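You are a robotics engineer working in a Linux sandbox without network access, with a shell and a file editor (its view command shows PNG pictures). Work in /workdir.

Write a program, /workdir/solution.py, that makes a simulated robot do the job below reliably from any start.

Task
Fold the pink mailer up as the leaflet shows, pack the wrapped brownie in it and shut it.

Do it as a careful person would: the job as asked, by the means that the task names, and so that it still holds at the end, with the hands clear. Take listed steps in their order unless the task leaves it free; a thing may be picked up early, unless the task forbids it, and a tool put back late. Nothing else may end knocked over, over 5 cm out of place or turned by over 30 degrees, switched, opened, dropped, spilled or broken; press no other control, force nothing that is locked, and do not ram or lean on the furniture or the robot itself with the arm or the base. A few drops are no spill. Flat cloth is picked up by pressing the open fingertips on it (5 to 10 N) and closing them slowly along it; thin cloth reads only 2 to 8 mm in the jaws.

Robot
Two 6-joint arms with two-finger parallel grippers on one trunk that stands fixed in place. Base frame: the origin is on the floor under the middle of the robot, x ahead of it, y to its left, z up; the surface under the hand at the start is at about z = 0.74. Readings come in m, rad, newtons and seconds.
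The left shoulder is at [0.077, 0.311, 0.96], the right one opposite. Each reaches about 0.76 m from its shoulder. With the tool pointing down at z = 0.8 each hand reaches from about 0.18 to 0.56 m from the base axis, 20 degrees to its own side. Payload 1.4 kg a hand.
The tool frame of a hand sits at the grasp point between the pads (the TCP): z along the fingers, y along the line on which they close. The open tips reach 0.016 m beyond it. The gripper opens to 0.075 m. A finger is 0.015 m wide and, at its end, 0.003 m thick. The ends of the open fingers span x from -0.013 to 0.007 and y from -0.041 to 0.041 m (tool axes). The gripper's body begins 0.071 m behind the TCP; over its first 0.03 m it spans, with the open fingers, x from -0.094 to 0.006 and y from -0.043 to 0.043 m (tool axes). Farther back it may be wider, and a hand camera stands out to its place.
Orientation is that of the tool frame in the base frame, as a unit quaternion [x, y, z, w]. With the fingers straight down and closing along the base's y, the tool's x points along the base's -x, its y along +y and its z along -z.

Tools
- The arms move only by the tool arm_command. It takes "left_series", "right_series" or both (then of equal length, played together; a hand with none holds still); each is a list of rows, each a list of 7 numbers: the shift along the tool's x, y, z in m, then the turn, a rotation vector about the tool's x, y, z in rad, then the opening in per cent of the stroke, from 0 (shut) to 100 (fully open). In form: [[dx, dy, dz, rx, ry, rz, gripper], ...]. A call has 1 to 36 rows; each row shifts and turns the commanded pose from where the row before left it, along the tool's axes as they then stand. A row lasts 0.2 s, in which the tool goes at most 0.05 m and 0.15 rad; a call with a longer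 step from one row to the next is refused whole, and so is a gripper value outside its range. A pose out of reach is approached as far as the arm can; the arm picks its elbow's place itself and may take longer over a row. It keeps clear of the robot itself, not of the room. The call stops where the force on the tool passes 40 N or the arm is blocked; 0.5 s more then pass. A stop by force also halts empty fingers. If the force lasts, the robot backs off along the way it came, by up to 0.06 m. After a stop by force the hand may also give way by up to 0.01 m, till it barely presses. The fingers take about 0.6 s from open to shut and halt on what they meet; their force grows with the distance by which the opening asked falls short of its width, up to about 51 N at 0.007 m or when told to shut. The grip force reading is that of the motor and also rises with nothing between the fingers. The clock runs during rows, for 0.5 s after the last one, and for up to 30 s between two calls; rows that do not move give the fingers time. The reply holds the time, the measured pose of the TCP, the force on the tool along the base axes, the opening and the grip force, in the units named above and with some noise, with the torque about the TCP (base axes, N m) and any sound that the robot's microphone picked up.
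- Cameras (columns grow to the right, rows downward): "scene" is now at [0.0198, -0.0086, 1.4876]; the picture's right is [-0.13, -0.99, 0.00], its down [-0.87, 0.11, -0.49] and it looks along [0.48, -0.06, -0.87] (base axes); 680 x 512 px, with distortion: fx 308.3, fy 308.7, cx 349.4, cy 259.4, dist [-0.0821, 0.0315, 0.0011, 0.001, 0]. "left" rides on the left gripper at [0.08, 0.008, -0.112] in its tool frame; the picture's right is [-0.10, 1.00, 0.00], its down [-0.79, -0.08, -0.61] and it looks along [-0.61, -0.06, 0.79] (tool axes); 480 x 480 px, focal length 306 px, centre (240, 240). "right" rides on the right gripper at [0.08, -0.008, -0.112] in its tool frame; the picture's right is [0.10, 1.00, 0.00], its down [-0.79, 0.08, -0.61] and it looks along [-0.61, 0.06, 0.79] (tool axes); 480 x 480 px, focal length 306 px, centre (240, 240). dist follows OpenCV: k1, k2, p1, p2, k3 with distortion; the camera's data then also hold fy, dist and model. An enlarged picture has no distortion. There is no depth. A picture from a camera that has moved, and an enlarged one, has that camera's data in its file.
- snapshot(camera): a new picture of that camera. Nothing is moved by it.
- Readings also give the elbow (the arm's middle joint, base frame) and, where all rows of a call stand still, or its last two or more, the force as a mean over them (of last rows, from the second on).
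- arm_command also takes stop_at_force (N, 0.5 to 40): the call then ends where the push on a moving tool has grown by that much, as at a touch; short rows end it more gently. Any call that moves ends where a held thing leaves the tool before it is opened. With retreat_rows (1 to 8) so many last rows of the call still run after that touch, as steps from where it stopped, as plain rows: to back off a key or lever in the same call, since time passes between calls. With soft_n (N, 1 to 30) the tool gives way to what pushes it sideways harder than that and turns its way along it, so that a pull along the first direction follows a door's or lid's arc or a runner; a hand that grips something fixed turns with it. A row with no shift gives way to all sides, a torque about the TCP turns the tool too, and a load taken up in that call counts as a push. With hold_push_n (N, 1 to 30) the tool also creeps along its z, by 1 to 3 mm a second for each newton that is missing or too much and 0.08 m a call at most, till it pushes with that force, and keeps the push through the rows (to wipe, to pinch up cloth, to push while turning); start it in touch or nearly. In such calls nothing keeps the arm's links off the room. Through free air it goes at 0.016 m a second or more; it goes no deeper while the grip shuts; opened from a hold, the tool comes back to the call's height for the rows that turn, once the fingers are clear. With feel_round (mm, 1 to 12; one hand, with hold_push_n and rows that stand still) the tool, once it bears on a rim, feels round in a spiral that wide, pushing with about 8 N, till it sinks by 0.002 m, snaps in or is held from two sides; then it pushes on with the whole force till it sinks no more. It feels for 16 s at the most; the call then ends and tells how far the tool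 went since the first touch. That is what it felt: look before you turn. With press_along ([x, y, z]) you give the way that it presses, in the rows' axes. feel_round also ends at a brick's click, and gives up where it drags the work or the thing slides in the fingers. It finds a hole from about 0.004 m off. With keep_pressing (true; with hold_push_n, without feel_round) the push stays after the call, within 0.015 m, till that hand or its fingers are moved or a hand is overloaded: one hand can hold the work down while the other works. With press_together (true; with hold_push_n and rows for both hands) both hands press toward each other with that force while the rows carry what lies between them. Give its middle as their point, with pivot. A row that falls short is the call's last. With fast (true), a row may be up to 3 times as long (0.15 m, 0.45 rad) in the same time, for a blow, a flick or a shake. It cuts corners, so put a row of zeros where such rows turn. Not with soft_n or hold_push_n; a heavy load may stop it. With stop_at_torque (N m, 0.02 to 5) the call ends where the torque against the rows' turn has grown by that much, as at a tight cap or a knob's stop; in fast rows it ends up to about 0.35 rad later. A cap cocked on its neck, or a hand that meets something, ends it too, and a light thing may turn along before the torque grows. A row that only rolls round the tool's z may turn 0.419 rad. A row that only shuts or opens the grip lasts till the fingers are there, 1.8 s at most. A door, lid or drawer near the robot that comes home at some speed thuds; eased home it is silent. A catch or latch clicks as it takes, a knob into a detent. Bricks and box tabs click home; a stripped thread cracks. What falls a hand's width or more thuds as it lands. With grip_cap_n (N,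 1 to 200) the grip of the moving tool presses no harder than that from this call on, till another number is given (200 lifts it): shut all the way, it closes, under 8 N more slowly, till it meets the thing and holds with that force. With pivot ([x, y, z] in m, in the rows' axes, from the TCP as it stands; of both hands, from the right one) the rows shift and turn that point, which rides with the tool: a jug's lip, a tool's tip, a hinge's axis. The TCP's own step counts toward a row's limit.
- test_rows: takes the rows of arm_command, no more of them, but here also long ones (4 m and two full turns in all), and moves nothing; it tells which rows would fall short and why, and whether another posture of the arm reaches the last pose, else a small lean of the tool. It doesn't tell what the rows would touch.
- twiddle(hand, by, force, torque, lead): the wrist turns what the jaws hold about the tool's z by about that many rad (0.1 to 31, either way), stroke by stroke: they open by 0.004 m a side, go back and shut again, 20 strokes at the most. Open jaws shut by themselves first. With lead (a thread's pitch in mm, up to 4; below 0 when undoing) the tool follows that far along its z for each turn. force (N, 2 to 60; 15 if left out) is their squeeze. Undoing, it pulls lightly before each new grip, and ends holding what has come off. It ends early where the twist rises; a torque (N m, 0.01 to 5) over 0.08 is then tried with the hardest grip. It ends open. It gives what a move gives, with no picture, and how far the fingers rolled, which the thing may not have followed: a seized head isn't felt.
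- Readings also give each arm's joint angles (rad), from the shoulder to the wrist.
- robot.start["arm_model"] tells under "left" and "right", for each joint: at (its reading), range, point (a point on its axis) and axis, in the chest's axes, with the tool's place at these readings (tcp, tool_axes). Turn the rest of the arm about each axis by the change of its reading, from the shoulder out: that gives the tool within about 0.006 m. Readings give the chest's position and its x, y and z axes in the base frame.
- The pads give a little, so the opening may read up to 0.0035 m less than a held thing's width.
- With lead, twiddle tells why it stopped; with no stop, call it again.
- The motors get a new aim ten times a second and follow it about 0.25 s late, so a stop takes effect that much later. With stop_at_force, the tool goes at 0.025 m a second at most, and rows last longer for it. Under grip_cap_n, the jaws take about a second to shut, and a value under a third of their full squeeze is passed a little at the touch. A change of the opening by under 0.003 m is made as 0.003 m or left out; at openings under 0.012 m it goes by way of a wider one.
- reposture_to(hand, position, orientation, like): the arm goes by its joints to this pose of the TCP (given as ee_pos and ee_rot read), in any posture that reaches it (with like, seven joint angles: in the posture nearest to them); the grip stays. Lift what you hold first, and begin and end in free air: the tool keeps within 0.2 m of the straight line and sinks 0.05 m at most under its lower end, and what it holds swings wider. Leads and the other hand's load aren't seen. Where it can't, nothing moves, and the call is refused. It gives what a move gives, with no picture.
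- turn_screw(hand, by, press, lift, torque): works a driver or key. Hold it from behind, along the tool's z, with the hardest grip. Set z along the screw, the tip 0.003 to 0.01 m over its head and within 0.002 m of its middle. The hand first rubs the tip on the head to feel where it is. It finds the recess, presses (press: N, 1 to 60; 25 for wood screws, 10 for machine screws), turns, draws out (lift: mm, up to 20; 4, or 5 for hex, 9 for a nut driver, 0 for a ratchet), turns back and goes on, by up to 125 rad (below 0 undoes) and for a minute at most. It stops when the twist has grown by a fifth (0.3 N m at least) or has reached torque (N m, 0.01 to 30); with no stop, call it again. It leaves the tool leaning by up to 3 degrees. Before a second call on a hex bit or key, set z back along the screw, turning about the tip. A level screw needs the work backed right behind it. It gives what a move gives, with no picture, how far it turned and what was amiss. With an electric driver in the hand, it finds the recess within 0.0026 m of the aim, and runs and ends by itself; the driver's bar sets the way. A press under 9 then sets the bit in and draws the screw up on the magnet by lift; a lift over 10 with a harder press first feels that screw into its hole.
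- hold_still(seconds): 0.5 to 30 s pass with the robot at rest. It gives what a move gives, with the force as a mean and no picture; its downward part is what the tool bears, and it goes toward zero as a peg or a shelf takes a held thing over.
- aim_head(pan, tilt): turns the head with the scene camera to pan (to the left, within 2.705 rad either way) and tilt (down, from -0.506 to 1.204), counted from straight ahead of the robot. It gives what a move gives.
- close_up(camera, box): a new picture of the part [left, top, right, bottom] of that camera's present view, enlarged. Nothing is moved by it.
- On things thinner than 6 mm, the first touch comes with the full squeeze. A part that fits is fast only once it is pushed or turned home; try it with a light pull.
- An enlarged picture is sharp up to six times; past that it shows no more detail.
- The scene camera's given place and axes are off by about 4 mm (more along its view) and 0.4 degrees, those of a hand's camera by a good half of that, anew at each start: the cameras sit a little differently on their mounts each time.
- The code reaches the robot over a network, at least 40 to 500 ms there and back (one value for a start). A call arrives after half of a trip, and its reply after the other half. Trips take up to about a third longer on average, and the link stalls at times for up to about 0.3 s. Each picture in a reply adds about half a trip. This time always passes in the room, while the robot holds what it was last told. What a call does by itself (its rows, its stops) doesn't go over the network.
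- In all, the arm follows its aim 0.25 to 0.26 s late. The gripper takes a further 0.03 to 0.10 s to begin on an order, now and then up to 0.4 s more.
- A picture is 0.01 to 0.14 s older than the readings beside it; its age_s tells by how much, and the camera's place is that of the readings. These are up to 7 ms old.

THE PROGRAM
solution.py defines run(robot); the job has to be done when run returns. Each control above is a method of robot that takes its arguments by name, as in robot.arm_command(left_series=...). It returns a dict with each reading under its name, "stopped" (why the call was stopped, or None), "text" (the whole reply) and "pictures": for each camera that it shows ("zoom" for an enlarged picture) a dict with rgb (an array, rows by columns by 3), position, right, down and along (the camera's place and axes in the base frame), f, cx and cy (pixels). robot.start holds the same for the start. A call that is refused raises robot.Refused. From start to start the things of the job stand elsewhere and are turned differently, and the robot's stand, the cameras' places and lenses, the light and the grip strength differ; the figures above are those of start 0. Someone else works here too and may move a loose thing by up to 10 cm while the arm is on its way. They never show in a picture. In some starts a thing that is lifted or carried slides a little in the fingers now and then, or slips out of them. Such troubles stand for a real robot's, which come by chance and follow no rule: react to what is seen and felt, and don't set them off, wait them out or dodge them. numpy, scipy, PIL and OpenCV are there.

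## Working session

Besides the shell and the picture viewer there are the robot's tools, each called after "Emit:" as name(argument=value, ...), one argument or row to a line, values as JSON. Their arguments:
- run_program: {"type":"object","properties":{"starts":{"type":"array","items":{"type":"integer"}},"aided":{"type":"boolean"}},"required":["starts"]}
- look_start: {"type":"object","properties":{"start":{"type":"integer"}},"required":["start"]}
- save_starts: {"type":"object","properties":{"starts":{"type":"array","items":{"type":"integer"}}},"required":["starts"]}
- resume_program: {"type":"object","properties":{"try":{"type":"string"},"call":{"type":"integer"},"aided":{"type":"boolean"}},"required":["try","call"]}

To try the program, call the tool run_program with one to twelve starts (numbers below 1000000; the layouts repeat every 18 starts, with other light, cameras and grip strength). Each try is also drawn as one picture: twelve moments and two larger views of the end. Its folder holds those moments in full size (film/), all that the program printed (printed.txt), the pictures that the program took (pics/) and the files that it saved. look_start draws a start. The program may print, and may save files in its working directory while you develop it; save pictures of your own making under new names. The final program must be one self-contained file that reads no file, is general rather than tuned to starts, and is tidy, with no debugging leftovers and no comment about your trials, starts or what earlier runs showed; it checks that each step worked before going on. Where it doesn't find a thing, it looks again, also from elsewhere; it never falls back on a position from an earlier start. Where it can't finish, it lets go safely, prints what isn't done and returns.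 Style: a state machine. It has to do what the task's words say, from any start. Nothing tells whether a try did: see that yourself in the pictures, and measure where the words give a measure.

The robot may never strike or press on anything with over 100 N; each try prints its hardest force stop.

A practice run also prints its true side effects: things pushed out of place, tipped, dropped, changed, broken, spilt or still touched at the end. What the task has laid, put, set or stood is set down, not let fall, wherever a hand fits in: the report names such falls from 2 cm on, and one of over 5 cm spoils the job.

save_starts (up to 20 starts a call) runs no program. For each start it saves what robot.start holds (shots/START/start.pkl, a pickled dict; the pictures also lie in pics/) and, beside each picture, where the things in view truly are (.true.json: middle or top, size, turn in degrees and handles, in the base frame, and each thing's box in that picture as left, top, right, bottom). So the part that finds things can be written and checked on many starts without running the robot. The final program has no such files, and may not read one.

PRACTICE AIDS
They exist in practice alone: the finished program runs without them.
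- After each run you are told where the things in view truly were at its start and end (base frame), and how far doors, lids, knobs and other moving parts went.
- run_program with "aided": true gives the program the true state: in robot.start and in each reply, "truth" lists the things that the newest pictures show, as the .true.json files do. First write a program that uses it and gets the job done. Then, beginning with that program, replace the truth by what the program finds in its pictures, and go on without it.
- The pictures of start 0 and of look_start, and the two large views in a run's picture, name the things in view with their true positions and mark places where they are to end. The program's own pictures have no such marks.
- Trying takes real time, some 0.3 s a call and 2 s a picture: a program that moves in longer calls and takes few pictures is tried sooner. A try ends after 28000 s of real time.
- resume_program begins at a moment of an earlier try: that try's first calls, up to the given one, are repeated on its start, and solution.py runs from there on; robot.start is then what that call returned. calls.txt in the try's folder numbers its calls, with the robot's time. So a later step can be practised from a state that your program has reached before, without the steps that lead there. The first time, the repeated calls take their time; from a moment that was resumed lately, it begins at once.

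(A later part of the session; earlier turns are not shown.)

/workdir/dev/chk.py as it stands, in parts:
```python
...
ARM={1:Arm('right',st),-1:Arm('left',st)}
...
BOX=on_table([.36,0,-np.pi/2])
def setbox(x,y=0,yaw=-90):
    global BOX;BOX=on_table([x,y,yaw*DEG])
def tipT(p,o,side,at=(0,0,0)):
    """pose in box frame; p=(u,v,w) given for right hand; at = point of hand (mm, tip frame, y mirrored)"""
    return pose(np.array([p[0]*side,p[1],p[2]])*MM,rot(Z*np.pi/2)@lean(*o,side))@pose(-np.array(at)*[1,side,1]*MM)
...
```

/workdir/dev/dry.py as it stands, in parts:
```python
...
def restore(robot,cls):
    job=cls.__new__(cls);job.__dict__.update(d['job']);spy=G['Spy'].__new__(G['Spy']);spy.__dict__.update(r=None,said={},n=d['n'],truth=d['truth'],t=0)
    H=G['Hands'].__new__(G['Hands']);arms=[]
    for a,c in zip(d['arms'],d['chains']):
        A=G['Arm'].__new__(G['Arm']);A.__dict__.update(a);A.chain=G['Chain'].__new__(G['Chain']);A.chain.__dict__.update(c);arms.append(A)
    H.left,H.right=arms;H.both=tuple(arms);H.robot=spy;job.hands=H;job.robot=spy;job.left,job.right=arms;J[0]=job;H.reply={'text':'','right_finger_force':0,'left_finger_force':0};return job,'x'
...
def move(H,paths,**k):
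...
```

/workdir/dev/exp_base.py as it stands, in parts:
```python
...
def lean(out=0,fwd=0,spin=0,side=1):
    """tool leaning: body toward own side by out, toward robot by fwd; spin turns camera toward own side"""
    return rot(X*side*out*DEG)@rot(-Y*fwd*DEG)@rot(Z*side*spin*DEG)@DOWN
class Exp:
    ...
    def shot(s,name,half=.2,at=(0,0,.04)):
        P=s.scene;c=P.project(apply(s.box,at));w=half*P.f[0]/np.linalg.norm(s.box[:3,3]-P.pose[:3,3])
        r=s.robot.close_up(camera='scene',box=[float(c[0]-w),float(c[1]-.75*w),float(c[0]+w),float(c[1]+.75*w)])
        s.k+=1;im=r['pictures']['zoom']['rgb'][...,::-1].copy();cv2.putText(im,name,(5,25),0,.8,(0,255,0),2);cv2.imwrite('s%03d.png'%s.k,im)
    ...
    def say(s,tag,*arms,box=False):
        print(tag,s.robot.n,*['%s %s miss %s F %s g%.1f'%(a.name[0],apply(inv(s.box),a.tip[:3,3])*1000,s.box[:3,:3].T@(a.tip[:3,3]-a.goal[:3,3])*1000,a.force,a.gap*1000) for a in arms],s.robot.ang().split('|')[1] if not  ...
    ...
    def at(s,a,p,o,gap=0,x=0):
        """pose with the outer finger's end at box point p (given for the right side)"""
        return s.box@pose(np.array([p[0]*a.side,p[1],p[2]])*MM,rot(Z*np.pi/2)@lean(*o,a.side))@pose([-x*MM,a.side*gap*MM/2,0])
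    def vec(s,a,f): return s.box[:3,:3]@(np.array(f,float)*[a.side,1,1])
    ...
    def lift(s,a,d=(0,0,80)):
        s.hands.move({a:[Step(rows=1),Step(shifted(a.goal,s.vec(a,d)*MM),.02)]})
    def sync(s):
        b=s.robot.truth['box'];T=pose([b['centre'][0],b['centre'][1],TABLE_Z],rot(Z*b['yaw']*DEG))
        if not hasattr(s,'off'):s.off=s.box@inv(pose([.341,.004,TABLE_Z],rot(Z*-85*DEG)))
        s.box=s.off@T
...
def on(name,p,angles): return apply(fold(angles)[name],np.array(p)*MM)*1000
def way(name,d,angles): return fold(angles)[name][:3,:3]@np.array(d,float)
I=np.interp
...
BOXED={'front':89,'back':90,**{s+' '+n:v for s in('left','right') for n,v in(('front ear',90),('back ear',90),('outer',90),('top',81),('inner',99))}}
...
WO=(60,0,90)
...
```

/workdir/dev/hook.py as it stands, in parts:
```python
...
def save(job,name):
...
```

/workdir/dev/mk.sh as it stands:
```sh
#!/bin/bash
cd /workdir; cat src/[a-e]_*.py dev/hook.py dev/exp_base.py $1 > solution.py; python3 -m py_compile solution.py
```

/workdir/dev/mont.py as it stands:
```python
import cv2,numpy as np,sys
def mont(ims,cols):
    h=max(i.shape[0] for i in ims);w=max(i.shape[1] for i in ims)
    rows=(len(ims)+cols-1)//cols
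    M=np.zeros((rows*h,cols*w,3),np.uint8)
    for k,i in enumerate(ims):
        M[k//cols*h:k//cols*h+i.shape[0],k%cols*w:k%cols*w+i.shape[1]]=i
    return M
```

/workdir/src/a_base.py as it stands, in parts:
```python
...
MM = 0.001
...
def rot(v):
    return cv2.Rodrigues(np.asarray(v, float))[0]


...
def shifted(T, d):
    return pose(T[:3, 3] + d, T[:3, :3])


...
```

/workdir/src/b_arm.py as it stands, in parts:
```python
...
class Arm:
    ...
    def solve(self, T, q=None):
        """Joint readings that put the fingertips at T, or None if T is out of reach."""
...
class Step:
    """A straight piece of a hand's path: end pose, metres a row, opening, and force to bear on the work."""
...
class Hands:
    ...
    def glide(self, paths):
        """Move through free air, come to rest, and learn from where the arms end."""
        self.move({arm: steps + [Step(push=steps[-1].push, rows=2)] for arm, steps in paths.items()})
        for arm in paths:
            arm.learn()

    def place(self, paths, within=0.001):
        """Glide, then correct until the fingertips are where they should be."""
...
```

```bash
cd /workdir && cat dev/dry.py dev/chk.py dev/opt.py dev/e_front.py dev/show.py dev/film.py; sed -n '/^def run/,$p' runs/024_start5/solution.py; ls runs state
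```

```text
"""offline dry run of solution.py from a checkpoint: IK, joint margins, plate, hand-hand clearance"""
import sys,glob,pickle,os,traceback
exec(open('/workdir/dev/chk.py').read().split("if __name__")[0])
G={'__name__':'sol'};exec(open('/workdir/solution.py').read(),G)
f=sorted(glob.glob('/workdir/state/%s*.pkl'%sys.argv[1]),key=os.path.getmtime)[-1];d=pickle.load(open(f,'rb'))
def restore(robot,cls):
    job=cls.__new__(cls);job.__dict__.update(d['job']);spy=G['Spy'].__new__(G['Spy']);spy.__dict__.update(r=None,said={},n=d['n'],truth=d['truth'],t=0)
    H=G['Hands'].__new__(G['Hands']);arms=[]
    for a,c in zip(d['arms'],d['chains']):
        A=G['Arm'].__new__(G['Arm']);A.__dict__.update(a);A.chain=G['Chain'].__new__(G['Chain']);A.chain.__dict__.update(c);arms.append(A)
    H.left,H.right=arms;H.both=tuple(arms);H.robot=spy;job.hands=H;job.robot=spy;job.left,job.right=arms;J[0]=job;H.reply={'text':'','right_finger_force':0,'left_finger_force':0};return job,'x'
def body(a,q,g):
    P=apply(a.tip_at(q,0),cloud(g*.75)[::3]*MM)*1000;_,ax,pt=a.chain.forward(q);pt=pt*1000;c=[]
    for t in np.linspace(0,1,8):c.append([*(pt[2]+(pt[3]-pt[2])*t),35])
    for t in(-15,0,15):c.append([*(pt[4]+ax[4]*t),33])
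    c.append([*((pt[3]+pt[4])/2),35]);return np.r_[np.c_[P,np.zeros(len(P))],c]
N=[0];J=[None];G['tips']={}
def move(H,paths,**k):
    N[0]+=1;tr={}
    for a,steps in paths.items():
        q=a.q;ma=a.motor_aim;tp=G['tips'][a]=[];a.motor_aim=lambda q,w,f:(tp.append(a.tip_at(q,w)),ma(q,w,f))[1];rows=a.plan(steps);del a.motor_aim;L=[]
        for T,g in rows:
            for _ in range(4):q=q+np.linalg.lstsq(a.chain.jacobian(q),gap6(a.chain.forward(q)[0],T),rcond=None)[0]
            L.append((q,g))
        L=[(a.solve(T,q) if a.solve(T,q) is not None else q,g) for T,(q,g) in zip(tp,L)]
        tr[a]=L;a.q=a.planned;a.gap=a.grip*.00075
    n=max(map(len,tr.values()));hh=pl=tb=999;jm=(9,0)
    for k in list(range(0,n,2))+[n-1]:
        S=[tr[a][min(k,len(tr[a])-1)] if a in tr else (a.q,a.grip) for a in H.both];A,B=[body(a,*x) for a,x in zip(H.both,S)]
        hh=min(hh,(np.linalg.norm(A[:,None,:3]-B[None,:,:3],axis=2)-A[:,None,3]-B[None,:,3]).min())
        for W in(A,B):pl=min(pl,np.hypot(np.maximum(W[:,0]-150,0),np.maximum(np.maximum(W[:,2]-900,800-W[:,2]),0))[W[:,3]==0].min())
        for a,(q,g) in zip(H.both,S):
            m=np.minimum(q-a.chain.low,a.chain.high-q);jm=min(jm,(m.min(),a.name[0]+str(m.argmin()+1)))
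    cd=(99,)
    if 'expect' in J[0].__dict__:
        Bi=inv(J[0].box)
        for a in tr:
            for k,(q,g) in enumerate(tr[a]):
                C=cloud(g*.75)[::2];C=C[C[:,2]<-22];T=Bi@G['tips'][a][k]
                for nm,v in dist(apply(T,C*MM)*1000,J[0].expect).items():cd=min(cd,(round(v.min()),nm,a.name[0],k,len(tr[a]),tuple(C[v.argmin()].round().astype(int).tolist())))
    w=(str(cd) if cd[0]<2 else '')+('hand%.0f '%hh if hh<28 else '')+('plate%.0f '%pl if pl<20 else '')+('J%s:%.2f'%jm[::-1] if jm[0]<.1 else '')
    if w:print('move',N[0],'line',[x.lineno for x in traceback.extract_stack()[-4:-1]],w)
G['restore']=restore;G['save']=lambda *a:None;G['Hands'].move=move;G['Hands'].place=G['Hands'].glide;G['Hands'].anchor=lambda *a:None;G['Arm'].learn=lambda s:None
for k in('shot','say','sayf','sync'):setattr(G['Exp'],k,lambda *a,**k:None)
G['print']=print if len(sys.argv)>2 else lambda *a,**k:None
G['run'](None);print('dry ok',N[0],'moves')
exec(open('/workdir/dev/lib.py').read())
from scipy.spatial import ConvexHull,cKDTree
from scipy.ndimage import distance_transform_edt as edt
DOWN=facing(-Z,-X)
def lean(out=0,fwd=0,spin=0,side=1): return rot(X*side*out*DEG)@rot(-Y*fwd*DEG)@rot(Z*side*spin*DEG)@DOWN
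st=pickle.load(open('/workdir/shots/5/start.pkl','rb'))
ARM={1:Arm('right',st),-1:Arm('left',st)}
def surf(V,h):
    V=np.array(V,float);out=[]
    for s in ConvexHull(V).simplices:
        a,b,c=V[s];n=int(max(np.linalg.norm(b-a),np.linalg.norm(c-a),np.linalg.norm(c-b))/h)+1
        out+=[a+(b-a)*i/n+(c-a)*j/n for i in range(n+1) for j in range(n+1-i)]
    out=np.array(out);_,k=np.unique(np.round(out/h*1.3),axis=0,return_index=True);return np.r_[V,out[k]]
def bx(x,y,z): return list(itertools.product(x,y,z))
FP=[[(5.5,0,0),(-7,0,0),(5.5,2.7,0),(-7,2.7,0),(5.5,0,-15),(-19,0,-15),(5.5,5.5,-15),(-19,3,-15),(-5,5.5,-15)],
    [(5.5,0,-15),(-19,0,-15),(5.5,5.5,-15),(-19,3,-15),(-5,5.5,-15),(5.5,0,-40),(-42,0,-40),(5.5,14,-40),(-42,5,-40),(-15,14,-40)],
    [(5.5,0,-40),(-42,0,-40),(5.5,14,-40),(-42,5,-40),(-15,14,-40),(5.5,0,-72),(-95,0,-66),(-95,0,-72),(5.5,27,-72),(-95,27,-72)],bx((-95,5.5),(0,27),(-72,-87))]
cyl=[(-44+30*np.cos(a),30*np.sin(a),z) for a in np.arange(12)*np.pi/6 for z in(-100,-195)]
BP=[bx((-94,6),(-46,46),(-87,-102)),cyl,bx((-100,-70),(-20,20),(-100,-130)),bx((-15,75),(-6,6),(-135,-146)),bx((72,102),(-20,20),(-122,-158))]
FIN=np.concatenate([surf(p,h) for p,h in zip(FP,(2.5,4,7,9))]);BODY=np.concatenate([surf(p,10) for p in BP])
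def cloud(gap): 
    f=FIN+[0,gap/2,0];return np.r_[f,f*[1,-1,1],BODY]
SDF={}
for n,(_,_,_,o) in PANELS.items():
    m=np.zeros((900,900),np.uint8);cv2.fillPoly(m,[np.int32((np.array(o)+450)*16)],1,shift=4);SDF[n]=edt(1-m).astype(np.float32)
def dist(P,angles,names=NAMES):
    M=fold(angles);out={}
    for n in names:
        q=apply(inv(M[n]),P*MM)*1000;ij=np.clip(np.round(q[:,:2]+450).astype(int),0,899)
        out[n]=np.hypot(SDF[n][ij[:,1],ij[:,0]],q[:,2]-1.5)-1.5
    return out
BOX=on_table([.36,0,-np.pi/2])
def setbox(x,y=0,yaw=-90):
    global BOX;BOX=on_table([x,y,yaw*DEG])
def tipT(p,o,side,at=(0,0,0)):
    """pose in box frame; p=(u,v,w) given for right hand; at = point of hand (mm, tip frame, y mirrored)"""
    return pose(np.array([p[0]*side,p[1],p[2]])*MM,rot(Z*np.pi/2)@lean(*o,side))@pose(-np.array(at)*[1,side,1]*MM)
QL={}
def ik(side,T):
    a=ARM[side];q=a.solve(BOX@T,QL.get(side))
    if q is None:q=a.solve(BOX@T)
    if q is not None:QL[side]=q
    return q
def links(side,q):
    _,ax,pt=ARM[side].chain.forward(q);B=inv(BOX);pt=apply(B,pt)*1000;ax=ax@BOX[:3,:3];c=[]
    for t in np.linspace(0,1,8):c.append([*(pt[2]+(pt[3]-pt[2])*t),35])
    for t in np.linspace(0,1,8):c.append([*(pt[1]+(pt[2]-pt[1])*t),40])
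    for t in(-15,0,15):c.append([*(pt[4]+ax[4]*t),33])
    c.append([*((pt[3]+pt[4])/2),35]);return np.array(c)
def check(side,T,gap,angles,skip=10,other=None):
    C=cloud(gap);P=apply(T,C*MM)*1000;far=C[:,2]<-skip;q=ik(side,T)
    d=dist(P,angles);res=sorted((v[far].min(),n,-C[far][v[far].argmin(),2]) for n,v in d.items())
    s=' '.join('%s:%.0f@%.0f'%(n.replace('right ','R').replace('left ','L'),v,z) for v,n,z in res[:3] if v<12)+' tab%.0f'%P[far,2].min()
    if q is None:return 'NOIK '+s
    ch=ARM[side].chain;m=np.minimum(q-ch.low,ch.high-q);s='J%d:%.2f '%(m.argmin()+1,m.min())+s
    Lk=links(side,q);lk=min((v-Lk[:,3]).min() for v in dist(Lk[:,:3],angles).values())
    if lk<15:s+=' link%.0f'%lk
    W=apply(BOX,P*MM);pl=np.hypot(np.maximum(W[:,0]-.15,0),np.maximum(np.maximum(W[:,2]-.9,.80-W[:,2]),0)).min()*1000
    if pl<40:s+=' plate%.0f'%pl
    if other is not None:
        T2,g2=other;q2=ik(-side,T2);A=np.r_[np.c_[P[::3],np.zeros(len(P[::3]))],Lk];P2=apply(T2,cloud(g2)[::3]*MM)*1000;B=np.c_[P2,np.zeros(len(P2))]
        if q2 is not None:B=np.r_[B,links(-side,q2)]
        s+=' hand%.0f'%(np.linalg.norm(A[:,None,:3]-B[None,:,:3],axis=2)-A[:,None,3]-B[None,:,3]).min()
    return s
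def on(name,p,angles,side=1):
    """box point (mm, as for right side) of blank point p on the panel"""
    return apply(fold(angles)[name],np.array(p)*MM)*1000
def draw(items,angles,views=((20,35),(90,5),(0,5)),sc=1.0,W=420,Hh=360):
    ims=[];M=fold(angles)
    for az,el in views:
        R=rot(X*(90-el)*DEG).T@rot(-Z*az*DEG);im=np.full((Hh,W,3),255,np.uint8);polys=[]
        for n,(_,_,_,o) in PANELS.items():polys.append((apply(M[n],np.c_[o,np.full(len(o),1.5)]*MM)*1000,(190,170,240)))
        for T,g in items:
            for V in [np.array(p)+[0,g/2,0] for p in FP]+[(np.array(p)+[0,g/2,0])*[1,-1,1] for p in FP]+BP:
                V=apply(T,np.array(V,float)*MM)*1000;c=V@R.T;polys.append((V[ConvexHull(c[:,:2]).vertices],(150,150,150)))
        for V,col in sorted(polys,key=lambda p:(p[0]@R.T)[:,2].mean()):
            c=np.int32((V@R.T)[:,:2]*[sc,-sc]+[W/2,Hh*.72]);o=im.copy();cv2.fillPoly(o,[c],col);im=cv2.addWeighted(im,.4,o,.6,0);cv2.polylines(im,[c],True,(0,0,0),1)
        ims.append(im)
    return np.hstack(ims)
if __name__=='__main__':
    setbox(.36)
    for (o,sp),(o2,sp2),d in[((0,0),(0,0),143),((15,0),(15,0),63),((30,0),(0,0),63),((45,0),(0,0),20),((0,90),(0,90),228),((30,90),(30,90),62),((30,0),(30,90),-8)]:
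        print(check(1,tipT((d-30,0,44),(o2,0,sp2),1),0,{},other=(tipT((30,0,44),(o,0,sp),-1),0)))
    for o,x in[((0,0,45),.214),((0,0,90),.228),((30,15,90),.243),((30,30,90),.253),((50,30,90),.262),((30,0,0),.264),((30,0,0),.171)]:
        print(o,check(1,tipT((50,x*1000-360,1),o,1),0,{}))
exec(open('/workdir/dev/chk.py').read().split("if __name__")[0])
I=np.interp
def P(p,o,side,gap=0): return tipT(p,o,side,(0,-gap/2,0))
def margins(side,T,gap,angles,target=(),other=None,free=25):
    C=cloud(gap);Pt=apply(T,C*MM)*1000;far=C[:,2]<-12;m={}
    for n,v in dist(Pt,angles).items():
        m[n]=v[C[:,2]<-free].min()+8 if n in target else v[far].min()+(6 if n=='floor' else 0)
    m['tab']=Pt[C[:,2]<-30,2].min()
    W=apply(BOX,Pt*MM);m['plate']=np.hypot(np.maximum(W[:,0]-.15,0),np.maximum(np.maximum(W[:,2]-.9,.80-W[:,2]),0)).min()*1000-12
    if min(m.values())<-1:return m
    q=ik(side,T)
    if q is None:return {'ik':-20}
    ch=ARM[side].chain;j=np.minimum(q-ch.low,ch.high-q);m['J%d'%(j.argmin()+1)]=j.min()*60-5
    Lk=links(side,q);m['link']=min((v-Lk[:,3]).min() for v in dist(Lk[:,:3],angles).values())
    if other is not None:
        A=np.r_[np.c_[Pt[::3],np.zeros(len(Pt[::3]))],Lk];d,i=other[0].query(A[:,:3],k=1);m['hand']=min((d-A[:,3]).min(),(np.linalg.norm(A[:,None,:3]-other[1][None,:,:3],axis=2)-A[:,None,3]-other[1][None,:,3]).min())-15
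    return m
def holder(side,T,g):
    return cKDTree(apply(T,cloud(g)*MM)*1000),links(side,ik(side,T))
def best(points,grid,other=None,side=1,cap=14,smooth=.04,free=25):
    """points: (label,p,gap,angles,target); grid: list of orientations or function(k)"""
    G=[np.array(list(grid(k) if callable(grid) else grid),float) for k in range(len(points))];M=[]
    for (lab,p,g,an,tg),Gk in zip(points,G):
        M.append([min(margins(side,P(p,o,side,g),abs(g),an,tg,other,free).items(),key=lambda kv:kv[1]) for o in Gk])
    cost=[np.array([(cap-min(v,cap))**2/10 for _,v in m]) for m in M];acc=cost[0];back=[]
    for k in range(1,len(points)):
        t=acc[:,None]+smooth*np.linalg.norm(G[k-1][:,None]-G[k][None],axis=2)**2/10;back.append(t.argmin(0));acc=t.min(0)+cost[k]
    i=acc.argmin();path=[i]
    for b in back[::-1]:i=b[i];path.append(i)
    for k,i in enumerate(path[::-1]):print(points[k][0],np.round(points[k][1]),G[k][i],'%s %.0f'%M[k][i])
def run(robot):
    s,tag=restore(robot,Exp)
    L,R=s.left,s.right;H=s.hands;a=L;s.sync()
    s.lift(L,(0,0,15));s.press(L,(15,-18),(45,0,90),22,up=15);a=R;s.sync();o=(65,0,0)
    H.move({a:[Step(s.at(a,(155,-95,30),o,75),.02)]});H.place({a:[Step(s.at(a,(146,-95,4),o,75),.01)]})
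    H.move({a:[Step(s.at(a,(92,-106,3),o,75),.006,push=s.vec(a,(-1,0,0)))]});s.sayf('under',a)
    H.move({a:[Step(s.at(a,(72,-106,3),o,75),.004,push=s.vec(a,(-4,0,0)))]});s.sayf('under',a)
    def st(t,F=1):
        an={'front':t};p=on('front',(70,-106,-2),an);p[2]=max(p[2],3)
        return Step(s.at(a,p,(I(t,[0,15,60],[65,68,62]),0,I(t,[15,60],[0,-20])),75),.008,push=s.vec(a,way('front',(0,0,6.5*F*min(1,t/10)),an)))
    for T in (np.linspace(0,30,7),np.linspace(30,62,6)):
        H.move({a:[st(t) for t in T[1:]]});s.sayf('sweep',a,box=True)
    s.shot('front')
    if s.A('front')<40:return
    H.move({a:[st(t,max(0,t-30)/32) for t in np.linspace(62,20,5)[1:]]});H.move({a:[Step(shifted(a.goal,s.vec(a,(80,0,20))*MM),.02)]});s.say('out',box=True);s.sync()
    o=(38,0,90)
    def pr(t):
        p=on('front',(40,-114.5,0),{'front':t});p[2]=max(p[2]-26,7);g=np.clip(-p[1]-45,0,75) if t<90 else 7;p[1]-=2*(t==90)
        return Step(s.at(a,p,o,-g),.008,g/.75,push=s.vec(a,(0,I(t,[15,30,70,90],[0,4,3,0]),0)))
    k=pr(15);k.pose=shifted(k.pose,s.vec(a,(0,-7,0))*MM)
    H.move({a:[Step(shifted(k.pose,s.vec(a,(60,0,70))*MM),.025,100)]});H.glide({a:[k]})
    H.move({a:[pr(t) for t in np.linspace(15,60,7)]});s.sayf('raise',a,1,box=True)
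    H.move({a:[pr(t) for t in (70,80,90)]+[Step(rows=2)]});s.say('raise',a,box=True)
    H.move({a:[Step(grip=0,rows=3),Step(push=-6*Z,rows=2)]});s.say('pinch',R,box=True);s.lift(L,(60,0,80));s.say('free',R,box=True);s.shot('pinch');s.sync();save(s,'pinchR')
import sys,glob,os;sys.path.insert(0,'/workdir/dev')
from mont import *
d=sys.argv[1] if len(sys.argv)>1 and sys.argv[1]!='-' else sorted(glob.glob('/workdir/runs/*'))[-1]
f=sorted(glob.glob(d+'/s[0-9]*.png'))
if len(sys.argv)>2:f=eval('f[%s]'%sys.argv[2])
if f:
    c=2 if len(f)<=4 else 3 if len(f)<=9 else 4;w=min(600,1440//c)
    cv2.imwrite('/workdir/view/a.png',mont([cv2.resize(i,(w,w*3//4),interpolation=cv2.INTER_AREA) for i in map(cv2.imread,f)],c))
print(d,len(f))
if len(sys.argv)<=2:print(open(d+'/printed.txt').read()[:-1900])
import sys,glob;sys.path.insert(0,'/workdir/dev')
from mont import *
d=sys.argv[1] if len(sys.argv)>1 and sys.argv[1]!='-' else sorted(glob.glob('/workdir/runs/*'))[-1]
f=sorted(glob.glob(d+'/film/*'));seen={}
for x in f:seen[x.split('_')[-1]]=x
f=list(seen.values())
if len(sys.argv)>2:f=eval('f[%s]'%sys.argv[2])
ims=[]
for x in f:
    i=cv2.imread(x)[20:290,130:490];i=cv2.resize(i,(480,360));cv2.putText(i,x.split('_')[-1][:-4],(5,20),0,.6,(0,255,0),2);ims.append(i)
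cv2.imwrite('/workdir/view/a.png',mont(ims,3))
def run(robot):
    s,tag=restore(robot,Exp)
    L,R=s.left,s.right;H=s.hands;a=L;s.sync();I=np.interp
    s.lift(R,(0,0,40));s.press(R,(45,-30),(35,25,90),22,up=40)
    o=(57,0,0)
    H.move({a:[Step(s.at(a,(145,175,30),o),.02,0)]});H.place({a:[Step(s.at(a,(138,175,5),o),.01)]})
    H.move({a:[Step(s.at(a,(108,175,5),o),.004,push=s.vec(a,(-1,0,0)))]})
    def st(t,F=1):
        an={'back':t,'lid':5*F*I(t,[0,10,100,125],[0,1,1,0])};p=(I(t,[0,10,30,60,120],[108,95,80,70,50]),I(t,[0,90,130],[175,150,104]),-4)
        p=on('lid',p,an);p[2]=max(p[2],5)
        return Step(s.at(a,p,(I(t,[0,15,50,110],[57,72,72,50]),I(t,[90,120],[0,-5]),0)),.012,push=s.vec(a,way('lid',(0,0,F*I(t,[100,130,140,160],[1.3,3.3,4,27])),an)))
    H.move({a:[st(t) for t in np.linspace(0,100,26)[1:]]+[st(t,max(0,t-52)/48) for t in np.linspace(100,42,10)[1:]]});s.say('p1',a,box=True)
    s.lift(R,(0,0,30));s.press(R,(145,5),(50,5,0),22,up=30);s.sync()
    H.move({a:[st(t,np.clip((t-50)/40,0,1)) for t in np.linspace(42,140,18)[1:]]})
    for t in(147,153,160):H.move({a:[st(t),st(t)]});s.say('p2',a)
    H.move({a:[st(t,np.clip((t-75)/40,0,1)) for t in np.linspace(160,62,18)[1:]]})
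    H.move({a:[Step(shifted(a.goal,s.vec(a,(110,0,0))*MM),.02)]});s.lift(R,(20,0,60));s.say('end',box=True);s.sync();save(s,'back')
    H.move({a:[Step(s.at(a,(200,0,140),(45,0,30)),.03)]})
    s.press(L,(55,-10),(45,0,90),22);a=R;o=(25,10,90)
    H.move({a:[Step(s.at(a,(45,-120,60),o,-75),.03,100)]});H.place({a:[Step(s.at(a,(45,-119,8),o,-75),.012)]})
    H.move({a:[Step(s.at(a,(45,-118,2.5),o,-75),.003,push=-2*Z),Step(s.at(a,(45,-114.5,2.5),o,-75),.003,push=s.vec(a,(0,8,-2)),rows=2)]});s.sayf('in',a,1,box=True)
    def sc(t,F=1):
        an={'front':t};return Step(s.at(a,on('front',(45,-114.5,1),an),o,-75),.01,push=s.vec(a,F*way('front',(0,I(t,[0,30,60],[8,6,2]),3*min(1,t/10)),an)))
    for T in ((4,8,12,16),(20,24,28),(34,40,48)):
        H.move({a:[sc(t) for t in T]});s.sayf('up',a,1,box=True)
    s.shot('front');s.lift(a,(0,-15,40));s.say('end',box=True);save(s,'f1')
runs:
002_start0
003_start5
004_start5
005_start5
006_start5
006_start7
007_start5
008_start5
009_start0
010_start5
011_start5
012_start5
013_start5
014_start5
015_start5
016_start5
017_start5
018_start5
019_start5
020_start5
021_start5
022_start5
023_start5
024_start5
025_start5
026_start5
027_start5
028_start5
029_start5
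030_start5
031_start5
032_start5
033_start5
034_start5
035_start5
036_start5
037_start5
038_start5
039_start5
040_start5
041_start5
042_start5
043_start5
044_start5
045_start5
046_start5

state:
back_101_257.3_237891865.pkl
back_103_262.1_238024575.pkl
back_96_254.9_238792990.pkl
back_98_258.0_238972969.pkl
cal_44_129.5_234929139.pkl
cal_45_129.9_234375170.pkl
earsR_182_461.8_241565751.pkl
earsR_184_471.1_241780772.pkl
ears_173_438.7_240548506.pkl
f1_109_284.0_239144128.pkl
f1_110_284.5_238997169.pkl
f1_111_284.9_238820227.pkl
fe_107_279.8_239682748.pkl
fe_112_290.9_239867869.pkl
fe_113_293.4_240040758.pkl
hand_front.pk
hand_front2.pk
hand_side.pk
hand_side2.pk
heldR_47_137.6_235746207.pkl
held_50_141.7_234936590.pkl
holdW_47_137.7_237578881.pkl
nudged_175_447.4_241234452.pkl
openL_201_514.2_242357822.pkl
packed_253_646.2_243411548.pkl
parked_223_561.5_242626686.pkl
parked_227_568.2_242891578.pkl
pinchL_158_400.4_240496216.pkl
pinchR_128_322.1_239729034.pkl
pinchR_135_338.3_240185153.pkl
pinchR_136_343.4_240313572.pkl
pressedL_213_532.5_242384712.pkl
rolled_192_499.3_242039958.pkl
rolled_193_501.2_242209784.pkl
sideL_196_505.1_242051056.pkl
sideL_197_494.2_241619937.pkl
sideL_197_507.4_242220205.pkl
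sideL_199_501.3_241827794.pkl
sideR_190_478.4_241286860.pkl
sides_240_610.4_242695702.pkl
sides_244_616.7_242955682.pkl
w1_63_169.7_237083107.pkl
w1_77_194.4_237642863.pkl
wings_272_689.1_243468489.pkl
```

```bash
cd /workdir && cat >> dev/exp_base.py <<'EOF'
def vee(s,a,phi,tau,fwd,u=-15,S=35,c=3,Fn=3.5,Ft=0,g=None,out=25):
    """near finger on the tuck, far finger c off the lid"""
    an={'back':90,'lid':phi,'tuck':tau};o=(out,fwd,90)
    p=on('tuck',(u,223.8+S,-I(tau,[0,60,110],[5,3,1.5])),an);n=way('lid',(0,0,-1),an)
    y=-(rot(Z*np.pi/2)@lean(*o,1))[:,1]
    if g is None:g=(n@(on('lid',(0,200,0),an)-p)+c)/(n@y)
    return Step(s.at(a,p,o,-g),.008,g/.75,push=s.vec(a,way('tuck',(0,Ft,Fn),an)))
def on_lid(s,a,phi,fwd,g,u=-15,S=30,F=2,out=25):
    an={'back':90,'lid':phi}
    return Step(s.at(a,on('lid',(u,223.8-S,-2),an),(out,fwd,90),g),.006,g/.75,push=s.vec(a,way('lid',(0,0,F),an)))
def backstop(s,a,u=10):
    H=s.hands;o=(55,-2,0)
    H.move({a:[Step(s.at(a,(150,85,100),(55,0,45)),.02,0),Step(s.at(a,(110,90,40),o),.02),Step(s.at(a,(u,76,12),o),.02)]})
    H.place({a:[Step(s.at(a,(u,64.5,6),o),.006)]});H.move({a:[Step(s.at(a,(u,64.5,2),o),.003,push=-10*Z,rows=3)]})
EOF
cat > dev/e.py <<'EOF'
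def run(robot):
    s,tag=restore(robot,Exp)
    L,R=s.left,s.right;H=s.hands;s.sync();a=R
    s.expect={**BOXED,'right wing':100,'left wing':170}
    k=vee(s,a,0,-15,-12,Fn=0,g=30)
    H.move({a:[Step(s.at(a,(150,70,215),(40,-5,90)),.025,40),Step(shifted(k.pose,s.vec(a,(110,8,15))*MM),.02)]});H.glide({a:[k]});s.say('behind',a)
    del s.expect
    for T in(np.linspace(0,60,7),np.linspace(70,112,6)):
        H.move({a:[vee(s,a,0,t,I(t,[0,112],[-12,-8]),Fn=3.5*min(1,t/12),g=None if t>85 else I(t,[0,85],[30,40])) for t in T]});s.say('fold',a,box=True)
    s.shot('tuck');save(s,'tuck')
    H.move({L:[Step(s.at(L,(44,60,114),WO,66),.008,88),Step(s.at(L,(100,62,122),WO,66),.012),Step(s.at(L,(150,62,125),WO,66),.02)]},grip_cap_n=200);s.say('unwing',box=True);s.sync()
    backstop(s,L);s.say('stop',L,box=True);s.shot('stop');s.sync();save(s,'stop')
    for P in(np.linspace(5,30,6),np.linspace(35,55,5),(60,65,70)):
        H.move({a:[vee(s,a,p,112,I(p,[0,70],[-8,35]),Ft=1.3,c=I(p,[40,70],[3,0])) for p in P]});s.say('swing',a,box=True)
    s.shot('in')
    H.move({a:[on_lid(s,a,72,20,48),on_lid(s,a,75,5,60)]});s.say('over',a,box=True);s.shot('over')
    H.move({a:[on_lid(s,a,90,5,60,F=4),on_lid(s,a,90,5,60,F=10),Step(push=-10*Z,rows=3)]});s.say('shut',a,box=True);s.shot('shut')
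    s.lift(a,(30,0,70));s.say('free',box=True);s.lift(L,(80,30,40));s.say('free',box=True);s.shot('end')
EOF
dev/mk.sh dev/e.py && python3 dev/dry.py wings
```

```text
Traceback (most recent call last):
  File "/workdir/dev/dry.py", line 46, in <module>
    G['run'](None);print('dry ok',N[0],'moves')
    ~~~~~~~~^^^^^^
  File "<string>", line 775, in run
  File "/workdir/dev/dry.py", line 21, in move
    q=a.q;ma=a.motor_aim;tp=G['tips'][a]=[];a.motor_aim=lambda q,w,f:(tp.append(a.tip_at(q,w)),ma(q,w,f))[1];rows=a.plan(steps);del a.motor_aim;L=[]
                                                                                                                  ~~~~~~^^^^^^^
  File "<string>", line 214, in plan
sol.Trouble: the right hand cannot reach [ 0.5 -0.1  1. ]
```

```bash
cd /workdir && cat > dev/t.py <<'EOF'
exec(open('/workdir/dev/opt.py').read())
setbox(.39,0,-90)
for p in[(0,75,204),(60,75,204),(120,75,204),(0,25,158),(40,25,158)]:
  print(p)
  for out in(10,25,40,55,70):
    r=[]
    for f in(-20,-10,0,10):
        q=ARM[1].solve(BOX@tipT(p,(out,f,90),1));ch=ARM[1].chain
        r.append('  --  ' if q is None else 'J%d%.2f'%(np.minimum(q-ch.low,ch.high-q).argmin()+1,np.minimum(q-ch.low,ch.high-q).min()))
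    print('  ',out,r)
EOF
python3 dev/t.py
```

```text
(0, 75, 204)
   10 ['  --  ', '  --  ', '  --  ', 'J40.13']
   25 ['  --  ', '  --  ', 'J40.17', 'J40.53']
   40 ['  --  ', 'J40.11', 'J40.54', 'J40.85']
   55 ['  --  ', 'J40.45', 'J50.69', 'J50.82']
   70 ['  --  ', 'J50.33', 'J50.45', 'J50.61']
(60, 75, 204)
   10 ['  --  ', '  --  ', '  --  ', 'J40.32']
   25 ['  --  ', '  --  ', 'J40.27', 'J40.57']
   40 ['  --  ', 'J40.11', 'J40.50', 'J40.82']
   55 ['  --  ', 'J40.29', 'J50.63', 'J50.74']
   70 ['  --  ', 'J50.31', 'J50.37', 'J50.50']
(120, 75, 204)
   10 ['  --  ', '  --  ', 'J40.09', 'J40.40']
   25 ['  --  ', '  --  ', 'J40.27', 'J40.57']
   40 ['  --  ', '  --  ', 'J40.42', 'J40.74']
   55 ['  --  ', 'J40.09', 'J40.54', 'J50.66']
   70 ['  --  ', '  --  ', 'J50.32', 'J50.39']
(0, 25, 158)
   10 ['  --  ', '  --  ', 'J40.25', 'J40.52']
   25 ['  --  ', 'J40.28', 'J40.57', 'J40.82']
   40 ['J40.17', 'J40.55', 'J40.86', 'J51.09']
   55 ['J40.36', 'J50.60', 'J50.71', 'J50.86']
   70 ['J50.29', 'J50.35', 'J50.48', 'J50.65']
(40, 25, 158)
   10 ['  --  ', '  --  ', 'J40.34', 'J40.58']
   25 ['  --  ', 'J40.31', 'J40.59', 'J40.84']
   40 ['J40.15', 'J40.52', 'J40.83', 'J51.05']
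   55 ['J40.25', 'J50.58', 'J50.66', 'J50.80']
   70 ['J40.20', 'J50.32', 'J50.41', 'J50.57']
```

```bash
cd /workdir && python3 - <<'EOF'
import re
t=open('dev/exp_base.py').read()
t=t.replace("g=None,out=25):","g=None,out=42):").replace("F=2,out=25):","F=2,out=42):").replace("[0,60,110],[5,3,1.5]","[0,60,90,110],[7,4.5,4,3]").replace("223.8-S,-2)","223.8-S,-3.5)")
open('dev/exp_base.py','w').write(t)
t=open('dev/e.py').read()
t=t.replace("vee(s,a,0,-15,-12,","vee(s,a,0,-15,2,").replace("(150,70,215),(40,-5,90)","(150,60,190),(50,3,90)").replace("(110,8,15)","(120,0,-10)").replace("[0,112],[-12,-8]","[0,112],[0,-6]").replace("[0,70],[-8,35]","[0,70],[-6,35]")
open('dev/e.py','w').write(t)
EOF
dev/mk.sh dev/e.py && python3 dev/dry.py wings
```

```text
move 2 line [46, 775, 308] (1, 'tuck', 'r', 10, 19, (6, 29, -40))
move 4 line [46, 778] hand25 
move 5 line [46, 780] hand26 
dry ok 15 moves
```

Emit:
resume_program(
  try="046_start5",
  call=272,
  aided=true,
)

```text
start 5: the program ran to its end; ended at 742 s after 24 calls; force stops 0; side effects: mailer right inner is still touched; wrapped brownie was let fall 2 cm into its place; picture: runs/047_start5/film.png
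truly, at the start (base frame, m): pink mailer middle [0.341, 0.004, 0.741], turned -85.0 degrees; wrapped brownie middle [0.446, -0.252, 0.754], turned -179.0 degrees; pink mailer inside top [0.345, 0.005, 0.743], turned -85.0 degrees; pink mailer left outer wall middle [0.33, 0.121, 0.741], turned to -0.0 degrees (shut 90.0, open 0.0); pink mailer left wall top middle [0.327, 0.153, 0.741], turned to 0.0 degrees (shut 90.0, open 0.0); pink mailer left front ear middle [0.247, 0.106, 0.741], turned to -0.0 degrees (shut 90.0, open 0.0); pink mailer left inner wall middle [0.324, 0.185, 0.741], turned to 0.0 degrees (shut 90.0, open 0.0); pink mailer left back ear middle [0.415, 0.121, 0.741], turned to 0.0 degrees (shut 90.0, open 0.0); pink mailer front wall middle [0.256, -0.003, 0.741], turned to 0.0 degrees (shut 90.0, open 0.0); pink mailer back wall middle [0.426, 0.012, 0.741], turned to -0.0 degrees (shut 90.0, open 0.0); pink mailer left lid wing middle [0.501, 0.117, 0.741], turned to 0.0 degrees (shut 90.0, open 0.0); pink mailer lid middle [0.509, 0.02, 0.741], turned to -0.0 degrees (shut 90.0, open 0.0); pink mailer right outer wall middle [0.351, -0.113, 0.741], turned to -0.0 degrees (shut 90.0, open 0.0); pink mailer right front ear middle [0.267, -0.113, 0.741], turned to -0.0 degrees (shut 90.0, open 0.0); pink mailer right back ear middle [0.434, -0.098, 0.741], turned to 0.0 degrees (shut 90.0, open 0.0); pink mailer right wall top middle [0.354, -0.145, 0.741], turned to 0.0 degrees (shut 90.0, open 0.0)
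truly, at the end (base frame, m): pink mailer middle [0.238, 0.023, 0.742], turned -108.0 degrees; wrapped brownie middle [0.259, 0.029, 0.759], turned -108.0 degrees; pink mailer inside top [0.242, 0.021, 0.744], turned -108.0 degrees; pink mailer lid middle [0.279, 0.006, 0.858], turned to 1.4 degrees (shut 90.0, open 0.0); pink mailer tuck flap middle [0.269, 0.007, 0.938], turned to 1.2 degrees (shut 90.0, open 0.0); pink mailer right lid wing middle [0.237, -0.056, 0.855], turned to 102.8 degrees (shut 90.0, open 0.0); pink mailer left lid wing middle [0.282, 0.081, 0.858], turned to 103.0 degrees (shut 90.0, open 0.0); pink mailer back wall middle [0.289, 0.005, 0.775], turned to 91.3 degrees (shut 90.0, open 0.0); pink mailer right back ear middle [0.238, -0.069, 0.769], turned to 87.7 degrees (shut 90.0, open 0.0); pink mailer right inner wall middle [0.204, -0.067, 0.796], turned to 64.2 degrees (shut 90.0, open 0.0); pink mailer left wall top middle [0.26, 0.103, 0.802], turned to 80.5 degrees (shut 90.0, open 0.0); pink mailer right wall top middle [0.196, -0.095, 0.787], turned to 56.0 degrees (shut 90.0, open 0.0); pink mailer left inner wall middle [0.261, 0.1, 0.774], turned to 98.7 degrees (shut 90.0, open 0.0); pink mailer right outer wall middle [0.203, -0.079, 0.762], turned to 50.9 degrees (shut 90.0, open 0.0); pink mailer left outer wall middle [0.263, 0.107, 0.773], turned to 89.6 degrees (shut 90.0, open 0.0); pink mailer front wall middle [0.181, 0.041, 0.767], turned to 88.2 degrees (shut 90.0, open 0.0)
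truly, parts that move: pink mailer left outer wall turns from 90 (shut) to 0 (open) degrees: -0 at the start, -0 to 90.4 on the way, 89.6 at the end; pink mailer left wall top turns from 90 (shut) to 0 (open) degrees: 0 at the start, 0 to 80.5 on the way, 80.5 at the end; pink mailer left front ear turns from 90 (shut) to 0 (open) degrees: -0 at the start, -0 to 89.9 on the way, 89.5 at the end; pink mailer left inner wall turns from 90 (shut) to 0 (open) degrees: 0 at the start, 0 to 100 on the way, 98.7 at the end; pink mailer left back ear turns from 90 (shut) to 0 (open) degrees: 0 at the start, 0 to 89.9 on the way, 89.5 at the end; pink mailer front wall turns from 90 (shut) to 0 (open) degrees: 0 at the start, 0 to 88.2 on the way, 88.2 at the end; pink mailer back wall turns from 90 (shut) to 0 (open) degrees: -0 at the start, -0 to 91.3 on the way, 91.3 at the end; pink mailer left lid wing turns from 90 (shut) to 0 (open) degrees: 0 at the start, -1.9 to 172 on the way, 103 at the end
restored /workdir/state/wings_272_689.1_243468489.pkl 0.0180
behind 274 r [ -7.8  86.1 206.4] miss [ 6.9 -2.7  5.6] F [-16.4  -7.   -6.7] g29.7  front=88.2 back=90.2 RFE=89.5? RBE=89.5? RW=103.4 RO=89.6? RT=69.8 RI=105.9 LFE=89.5 LBE=89.5 LW=172.0 LO=89.6 LT=80.4 LI=98.8
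fold 275 r [ -6.6  65.3 210.4] miss [ 9.  17.7 19.6] F [16.6  4.2  8.4] g35.9 box [0.396, -0.002, 0.741] -84.0 0 | tuck=7.7
fold 276 r [-11.8  78.3 188.5] miss [ 4.5 36.7 30.2] F [-7.9 -5.2  5.6] g38.3 box [0.395, -0.002, 0.741] -84.0 0 | 
== ckpt tuck call 277 t 701.8
unwing 278 box [0.391, -0.003, 0.741] -90.0 0 | lid=6.3 tuck=2.6 LW=103.5
stop 284 l [-13.5  63.5  -0.6] miss [-3.5 -1.  -2.6] F [ 0.9  2.7 13.8] g0.0 box [0.389, -0.003, 0.741] -91.0 0 | RO=54.7 RI=63.7
== ckpt stop call 285 t 718.7
swing 286 r [  2.4   4.1 130.6] miss [14.6  6.8 -1.9] F [ 8.7  2.1 -0.4] g41.8 box [0.312, 0.001, 0.742] -110.0 0 | lid=10.1 RT=55.8
swing 287 r [  1.9 -12.3 104.9] miss [ 9.9 11.7  8. ] F [ 1.9 -1.7  5.8] g47.5 box [0.257, 0.019, 0.741] -101.0 0 | lid=6.1 RO=51.2
swing 288 r [  1.4 -15.1  86.4] miss [ 6.4 12.9 13.5] F [ 2.1 -0.6  4.9] g53.5 box [0.245, 0.022, 0.743] -106.0 7 | lid=4.6
over 290 r [ -9.  -55.8  81.4] miss [ 7.8 -7.1 -1.5] F [-7.7 -5.1  1.1] g58.3 box [0.244, 0.022, 0.743] -107.0 5 | lid=2.8
shut 292 r [ 15.  -75.   32.8] miss [ 31.7 -22.4 -29.8] F [ 0.8 -0.8  4. ] g58.3 box [0.238, 0.022, 0.743] -108.0 10 | 
free 294 box [0.238, 0.023, 0.742] -108.0 4 | RBE=87.7
free 295 box [0.238, 0.023, 0.742] -108.0 4 |
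```

```bash
cd /workdir && python3 dev/show.py - : && cp view/a.png view/b.png && python3 dev/film.py - && tail -30 runs/047_start5/calls.txt | cut -c1-200
```

```text
/workdir/runs/047_start5 6
267 679.7 s arm_command
268 682.8 s arm_command
269 684.8 s arm_command
270 685.0 s close_up
271 689.1 s arm_command
272 689.3 s close_up
273 691.9 s arm_command
274 696.5 s arm_command
275 699.4 s arm_command
276 701.8 s arm_command
277 702.0 s close_up
278 705.9 s arm_command
279 711.5 s arm_command
280 713.5 s arm_command
281 714.8 s arm_command
282 716.0 s arm_command
283 717.2 s arm_command
284 718.7 s arm_command
285 719.0 s close_up
286 723.3 s arm_command
287 726.4 s arm_command
288 729.0 s arm_command
289 729.2 s close_up
290 733.7 s arm_command
291 733.9 s close_up
292 736.7 s arm_command
293 736.9 s close_up
294 739.2 s arm_command
295 741.9 s arm_command
296 742.1 s close_up
```

View /workdir/view/b.png

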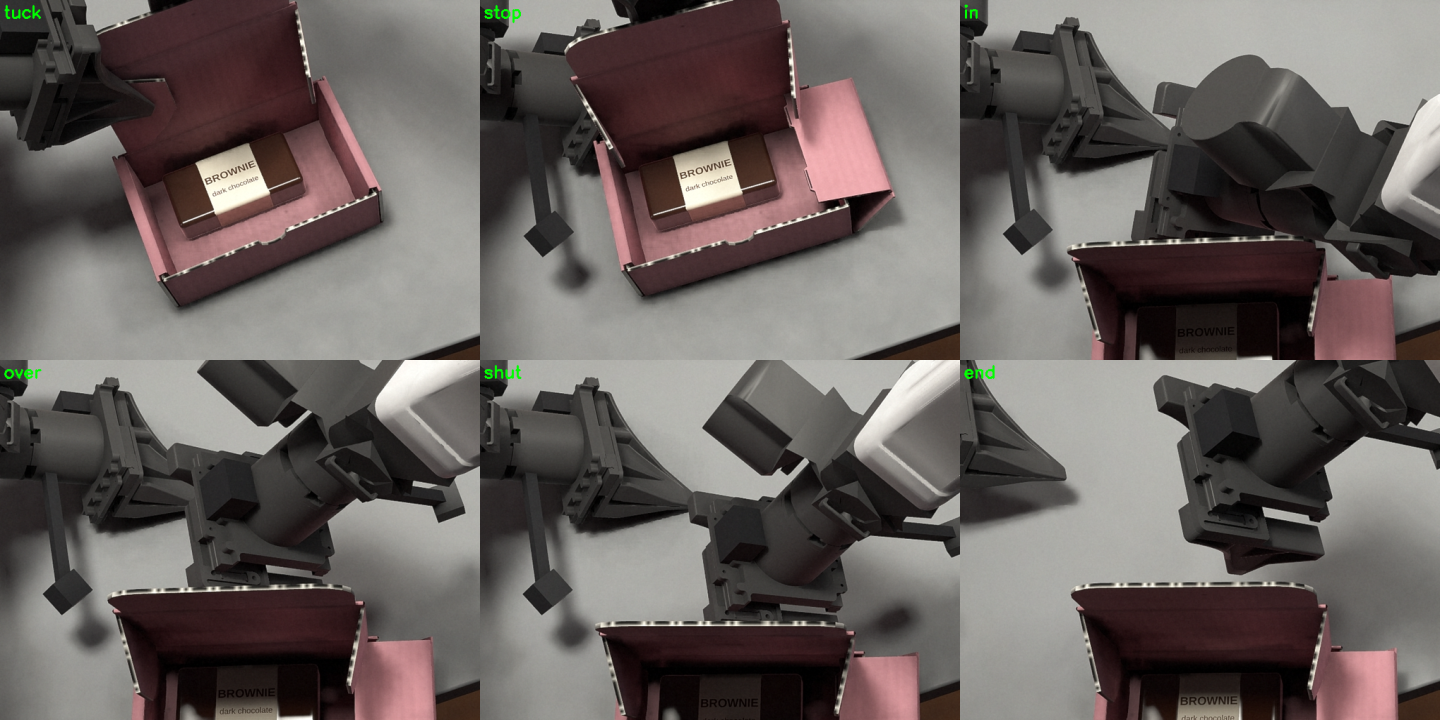

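```bash
cd /workdir && ls runs/047_start5/film runs/047_start5 runs/047_start5/pics | head -60; cat runs/047_start5/printed.txt | head -5
```

```text
runs/047_start5:
calls.txt
film
film.png
pics
printed.txt
s016.png
s017.png
s018.png
s019.png
s020.png
s021.png
solution.py

runs/047_start5/film:
00_615s.png
01_615s.png
02_649s.png
03_649s.png
04_649s.png
05_685s.png
06_685s.png
07_723s.png
08_723s.png
09_723s.png
10_742s.png
11_742s.png

runs/047_start5/pics:
336_zoom.json
336_zoom.png
341_zoom.json
341_zoom.png
349_zoom.json
349_zoom.png
354_zoom.json
354_zoom.png
356_zoom.json
356_zoom.png
358_zoom.json
358_zoom.png
361_zoom.json
361_zoom.png
restored /workdir/state/wings_272_689.1_243468489.pkl 0.0180
behind 274 r [ -7.8  86.1 206.4] miss [ 6.9 -2.7  5.6] F [-16.4  -7.   -6.7] g29.7  front=88.2 back=90.2 RFE=89.5? RBE=89.5? RW=103.4 RO=89.6? RT=69.8 RI=105.9 LFE=89.5 LBE=89.5 LW=172.0 LO=89.6 LT=80.4 LI=98.8
fold 275 r [ -6.6  65.3 210.4] miss [ 9.  17.7 19.6] F [16.6  4.2  8.4] g35.9 box [0.396, -0.002, 0.741] -84.0 0 | tuck=7.7
fold 276 r [-11.8  78.3 188.5] miss [ 4.5 36.7 30.2] F [-7.9 -5.2  5.6] g38.3 box [0.395, -0.002, 0.741] -84.0 0 | 
== ckpt tuck call 277 t 701.8
```

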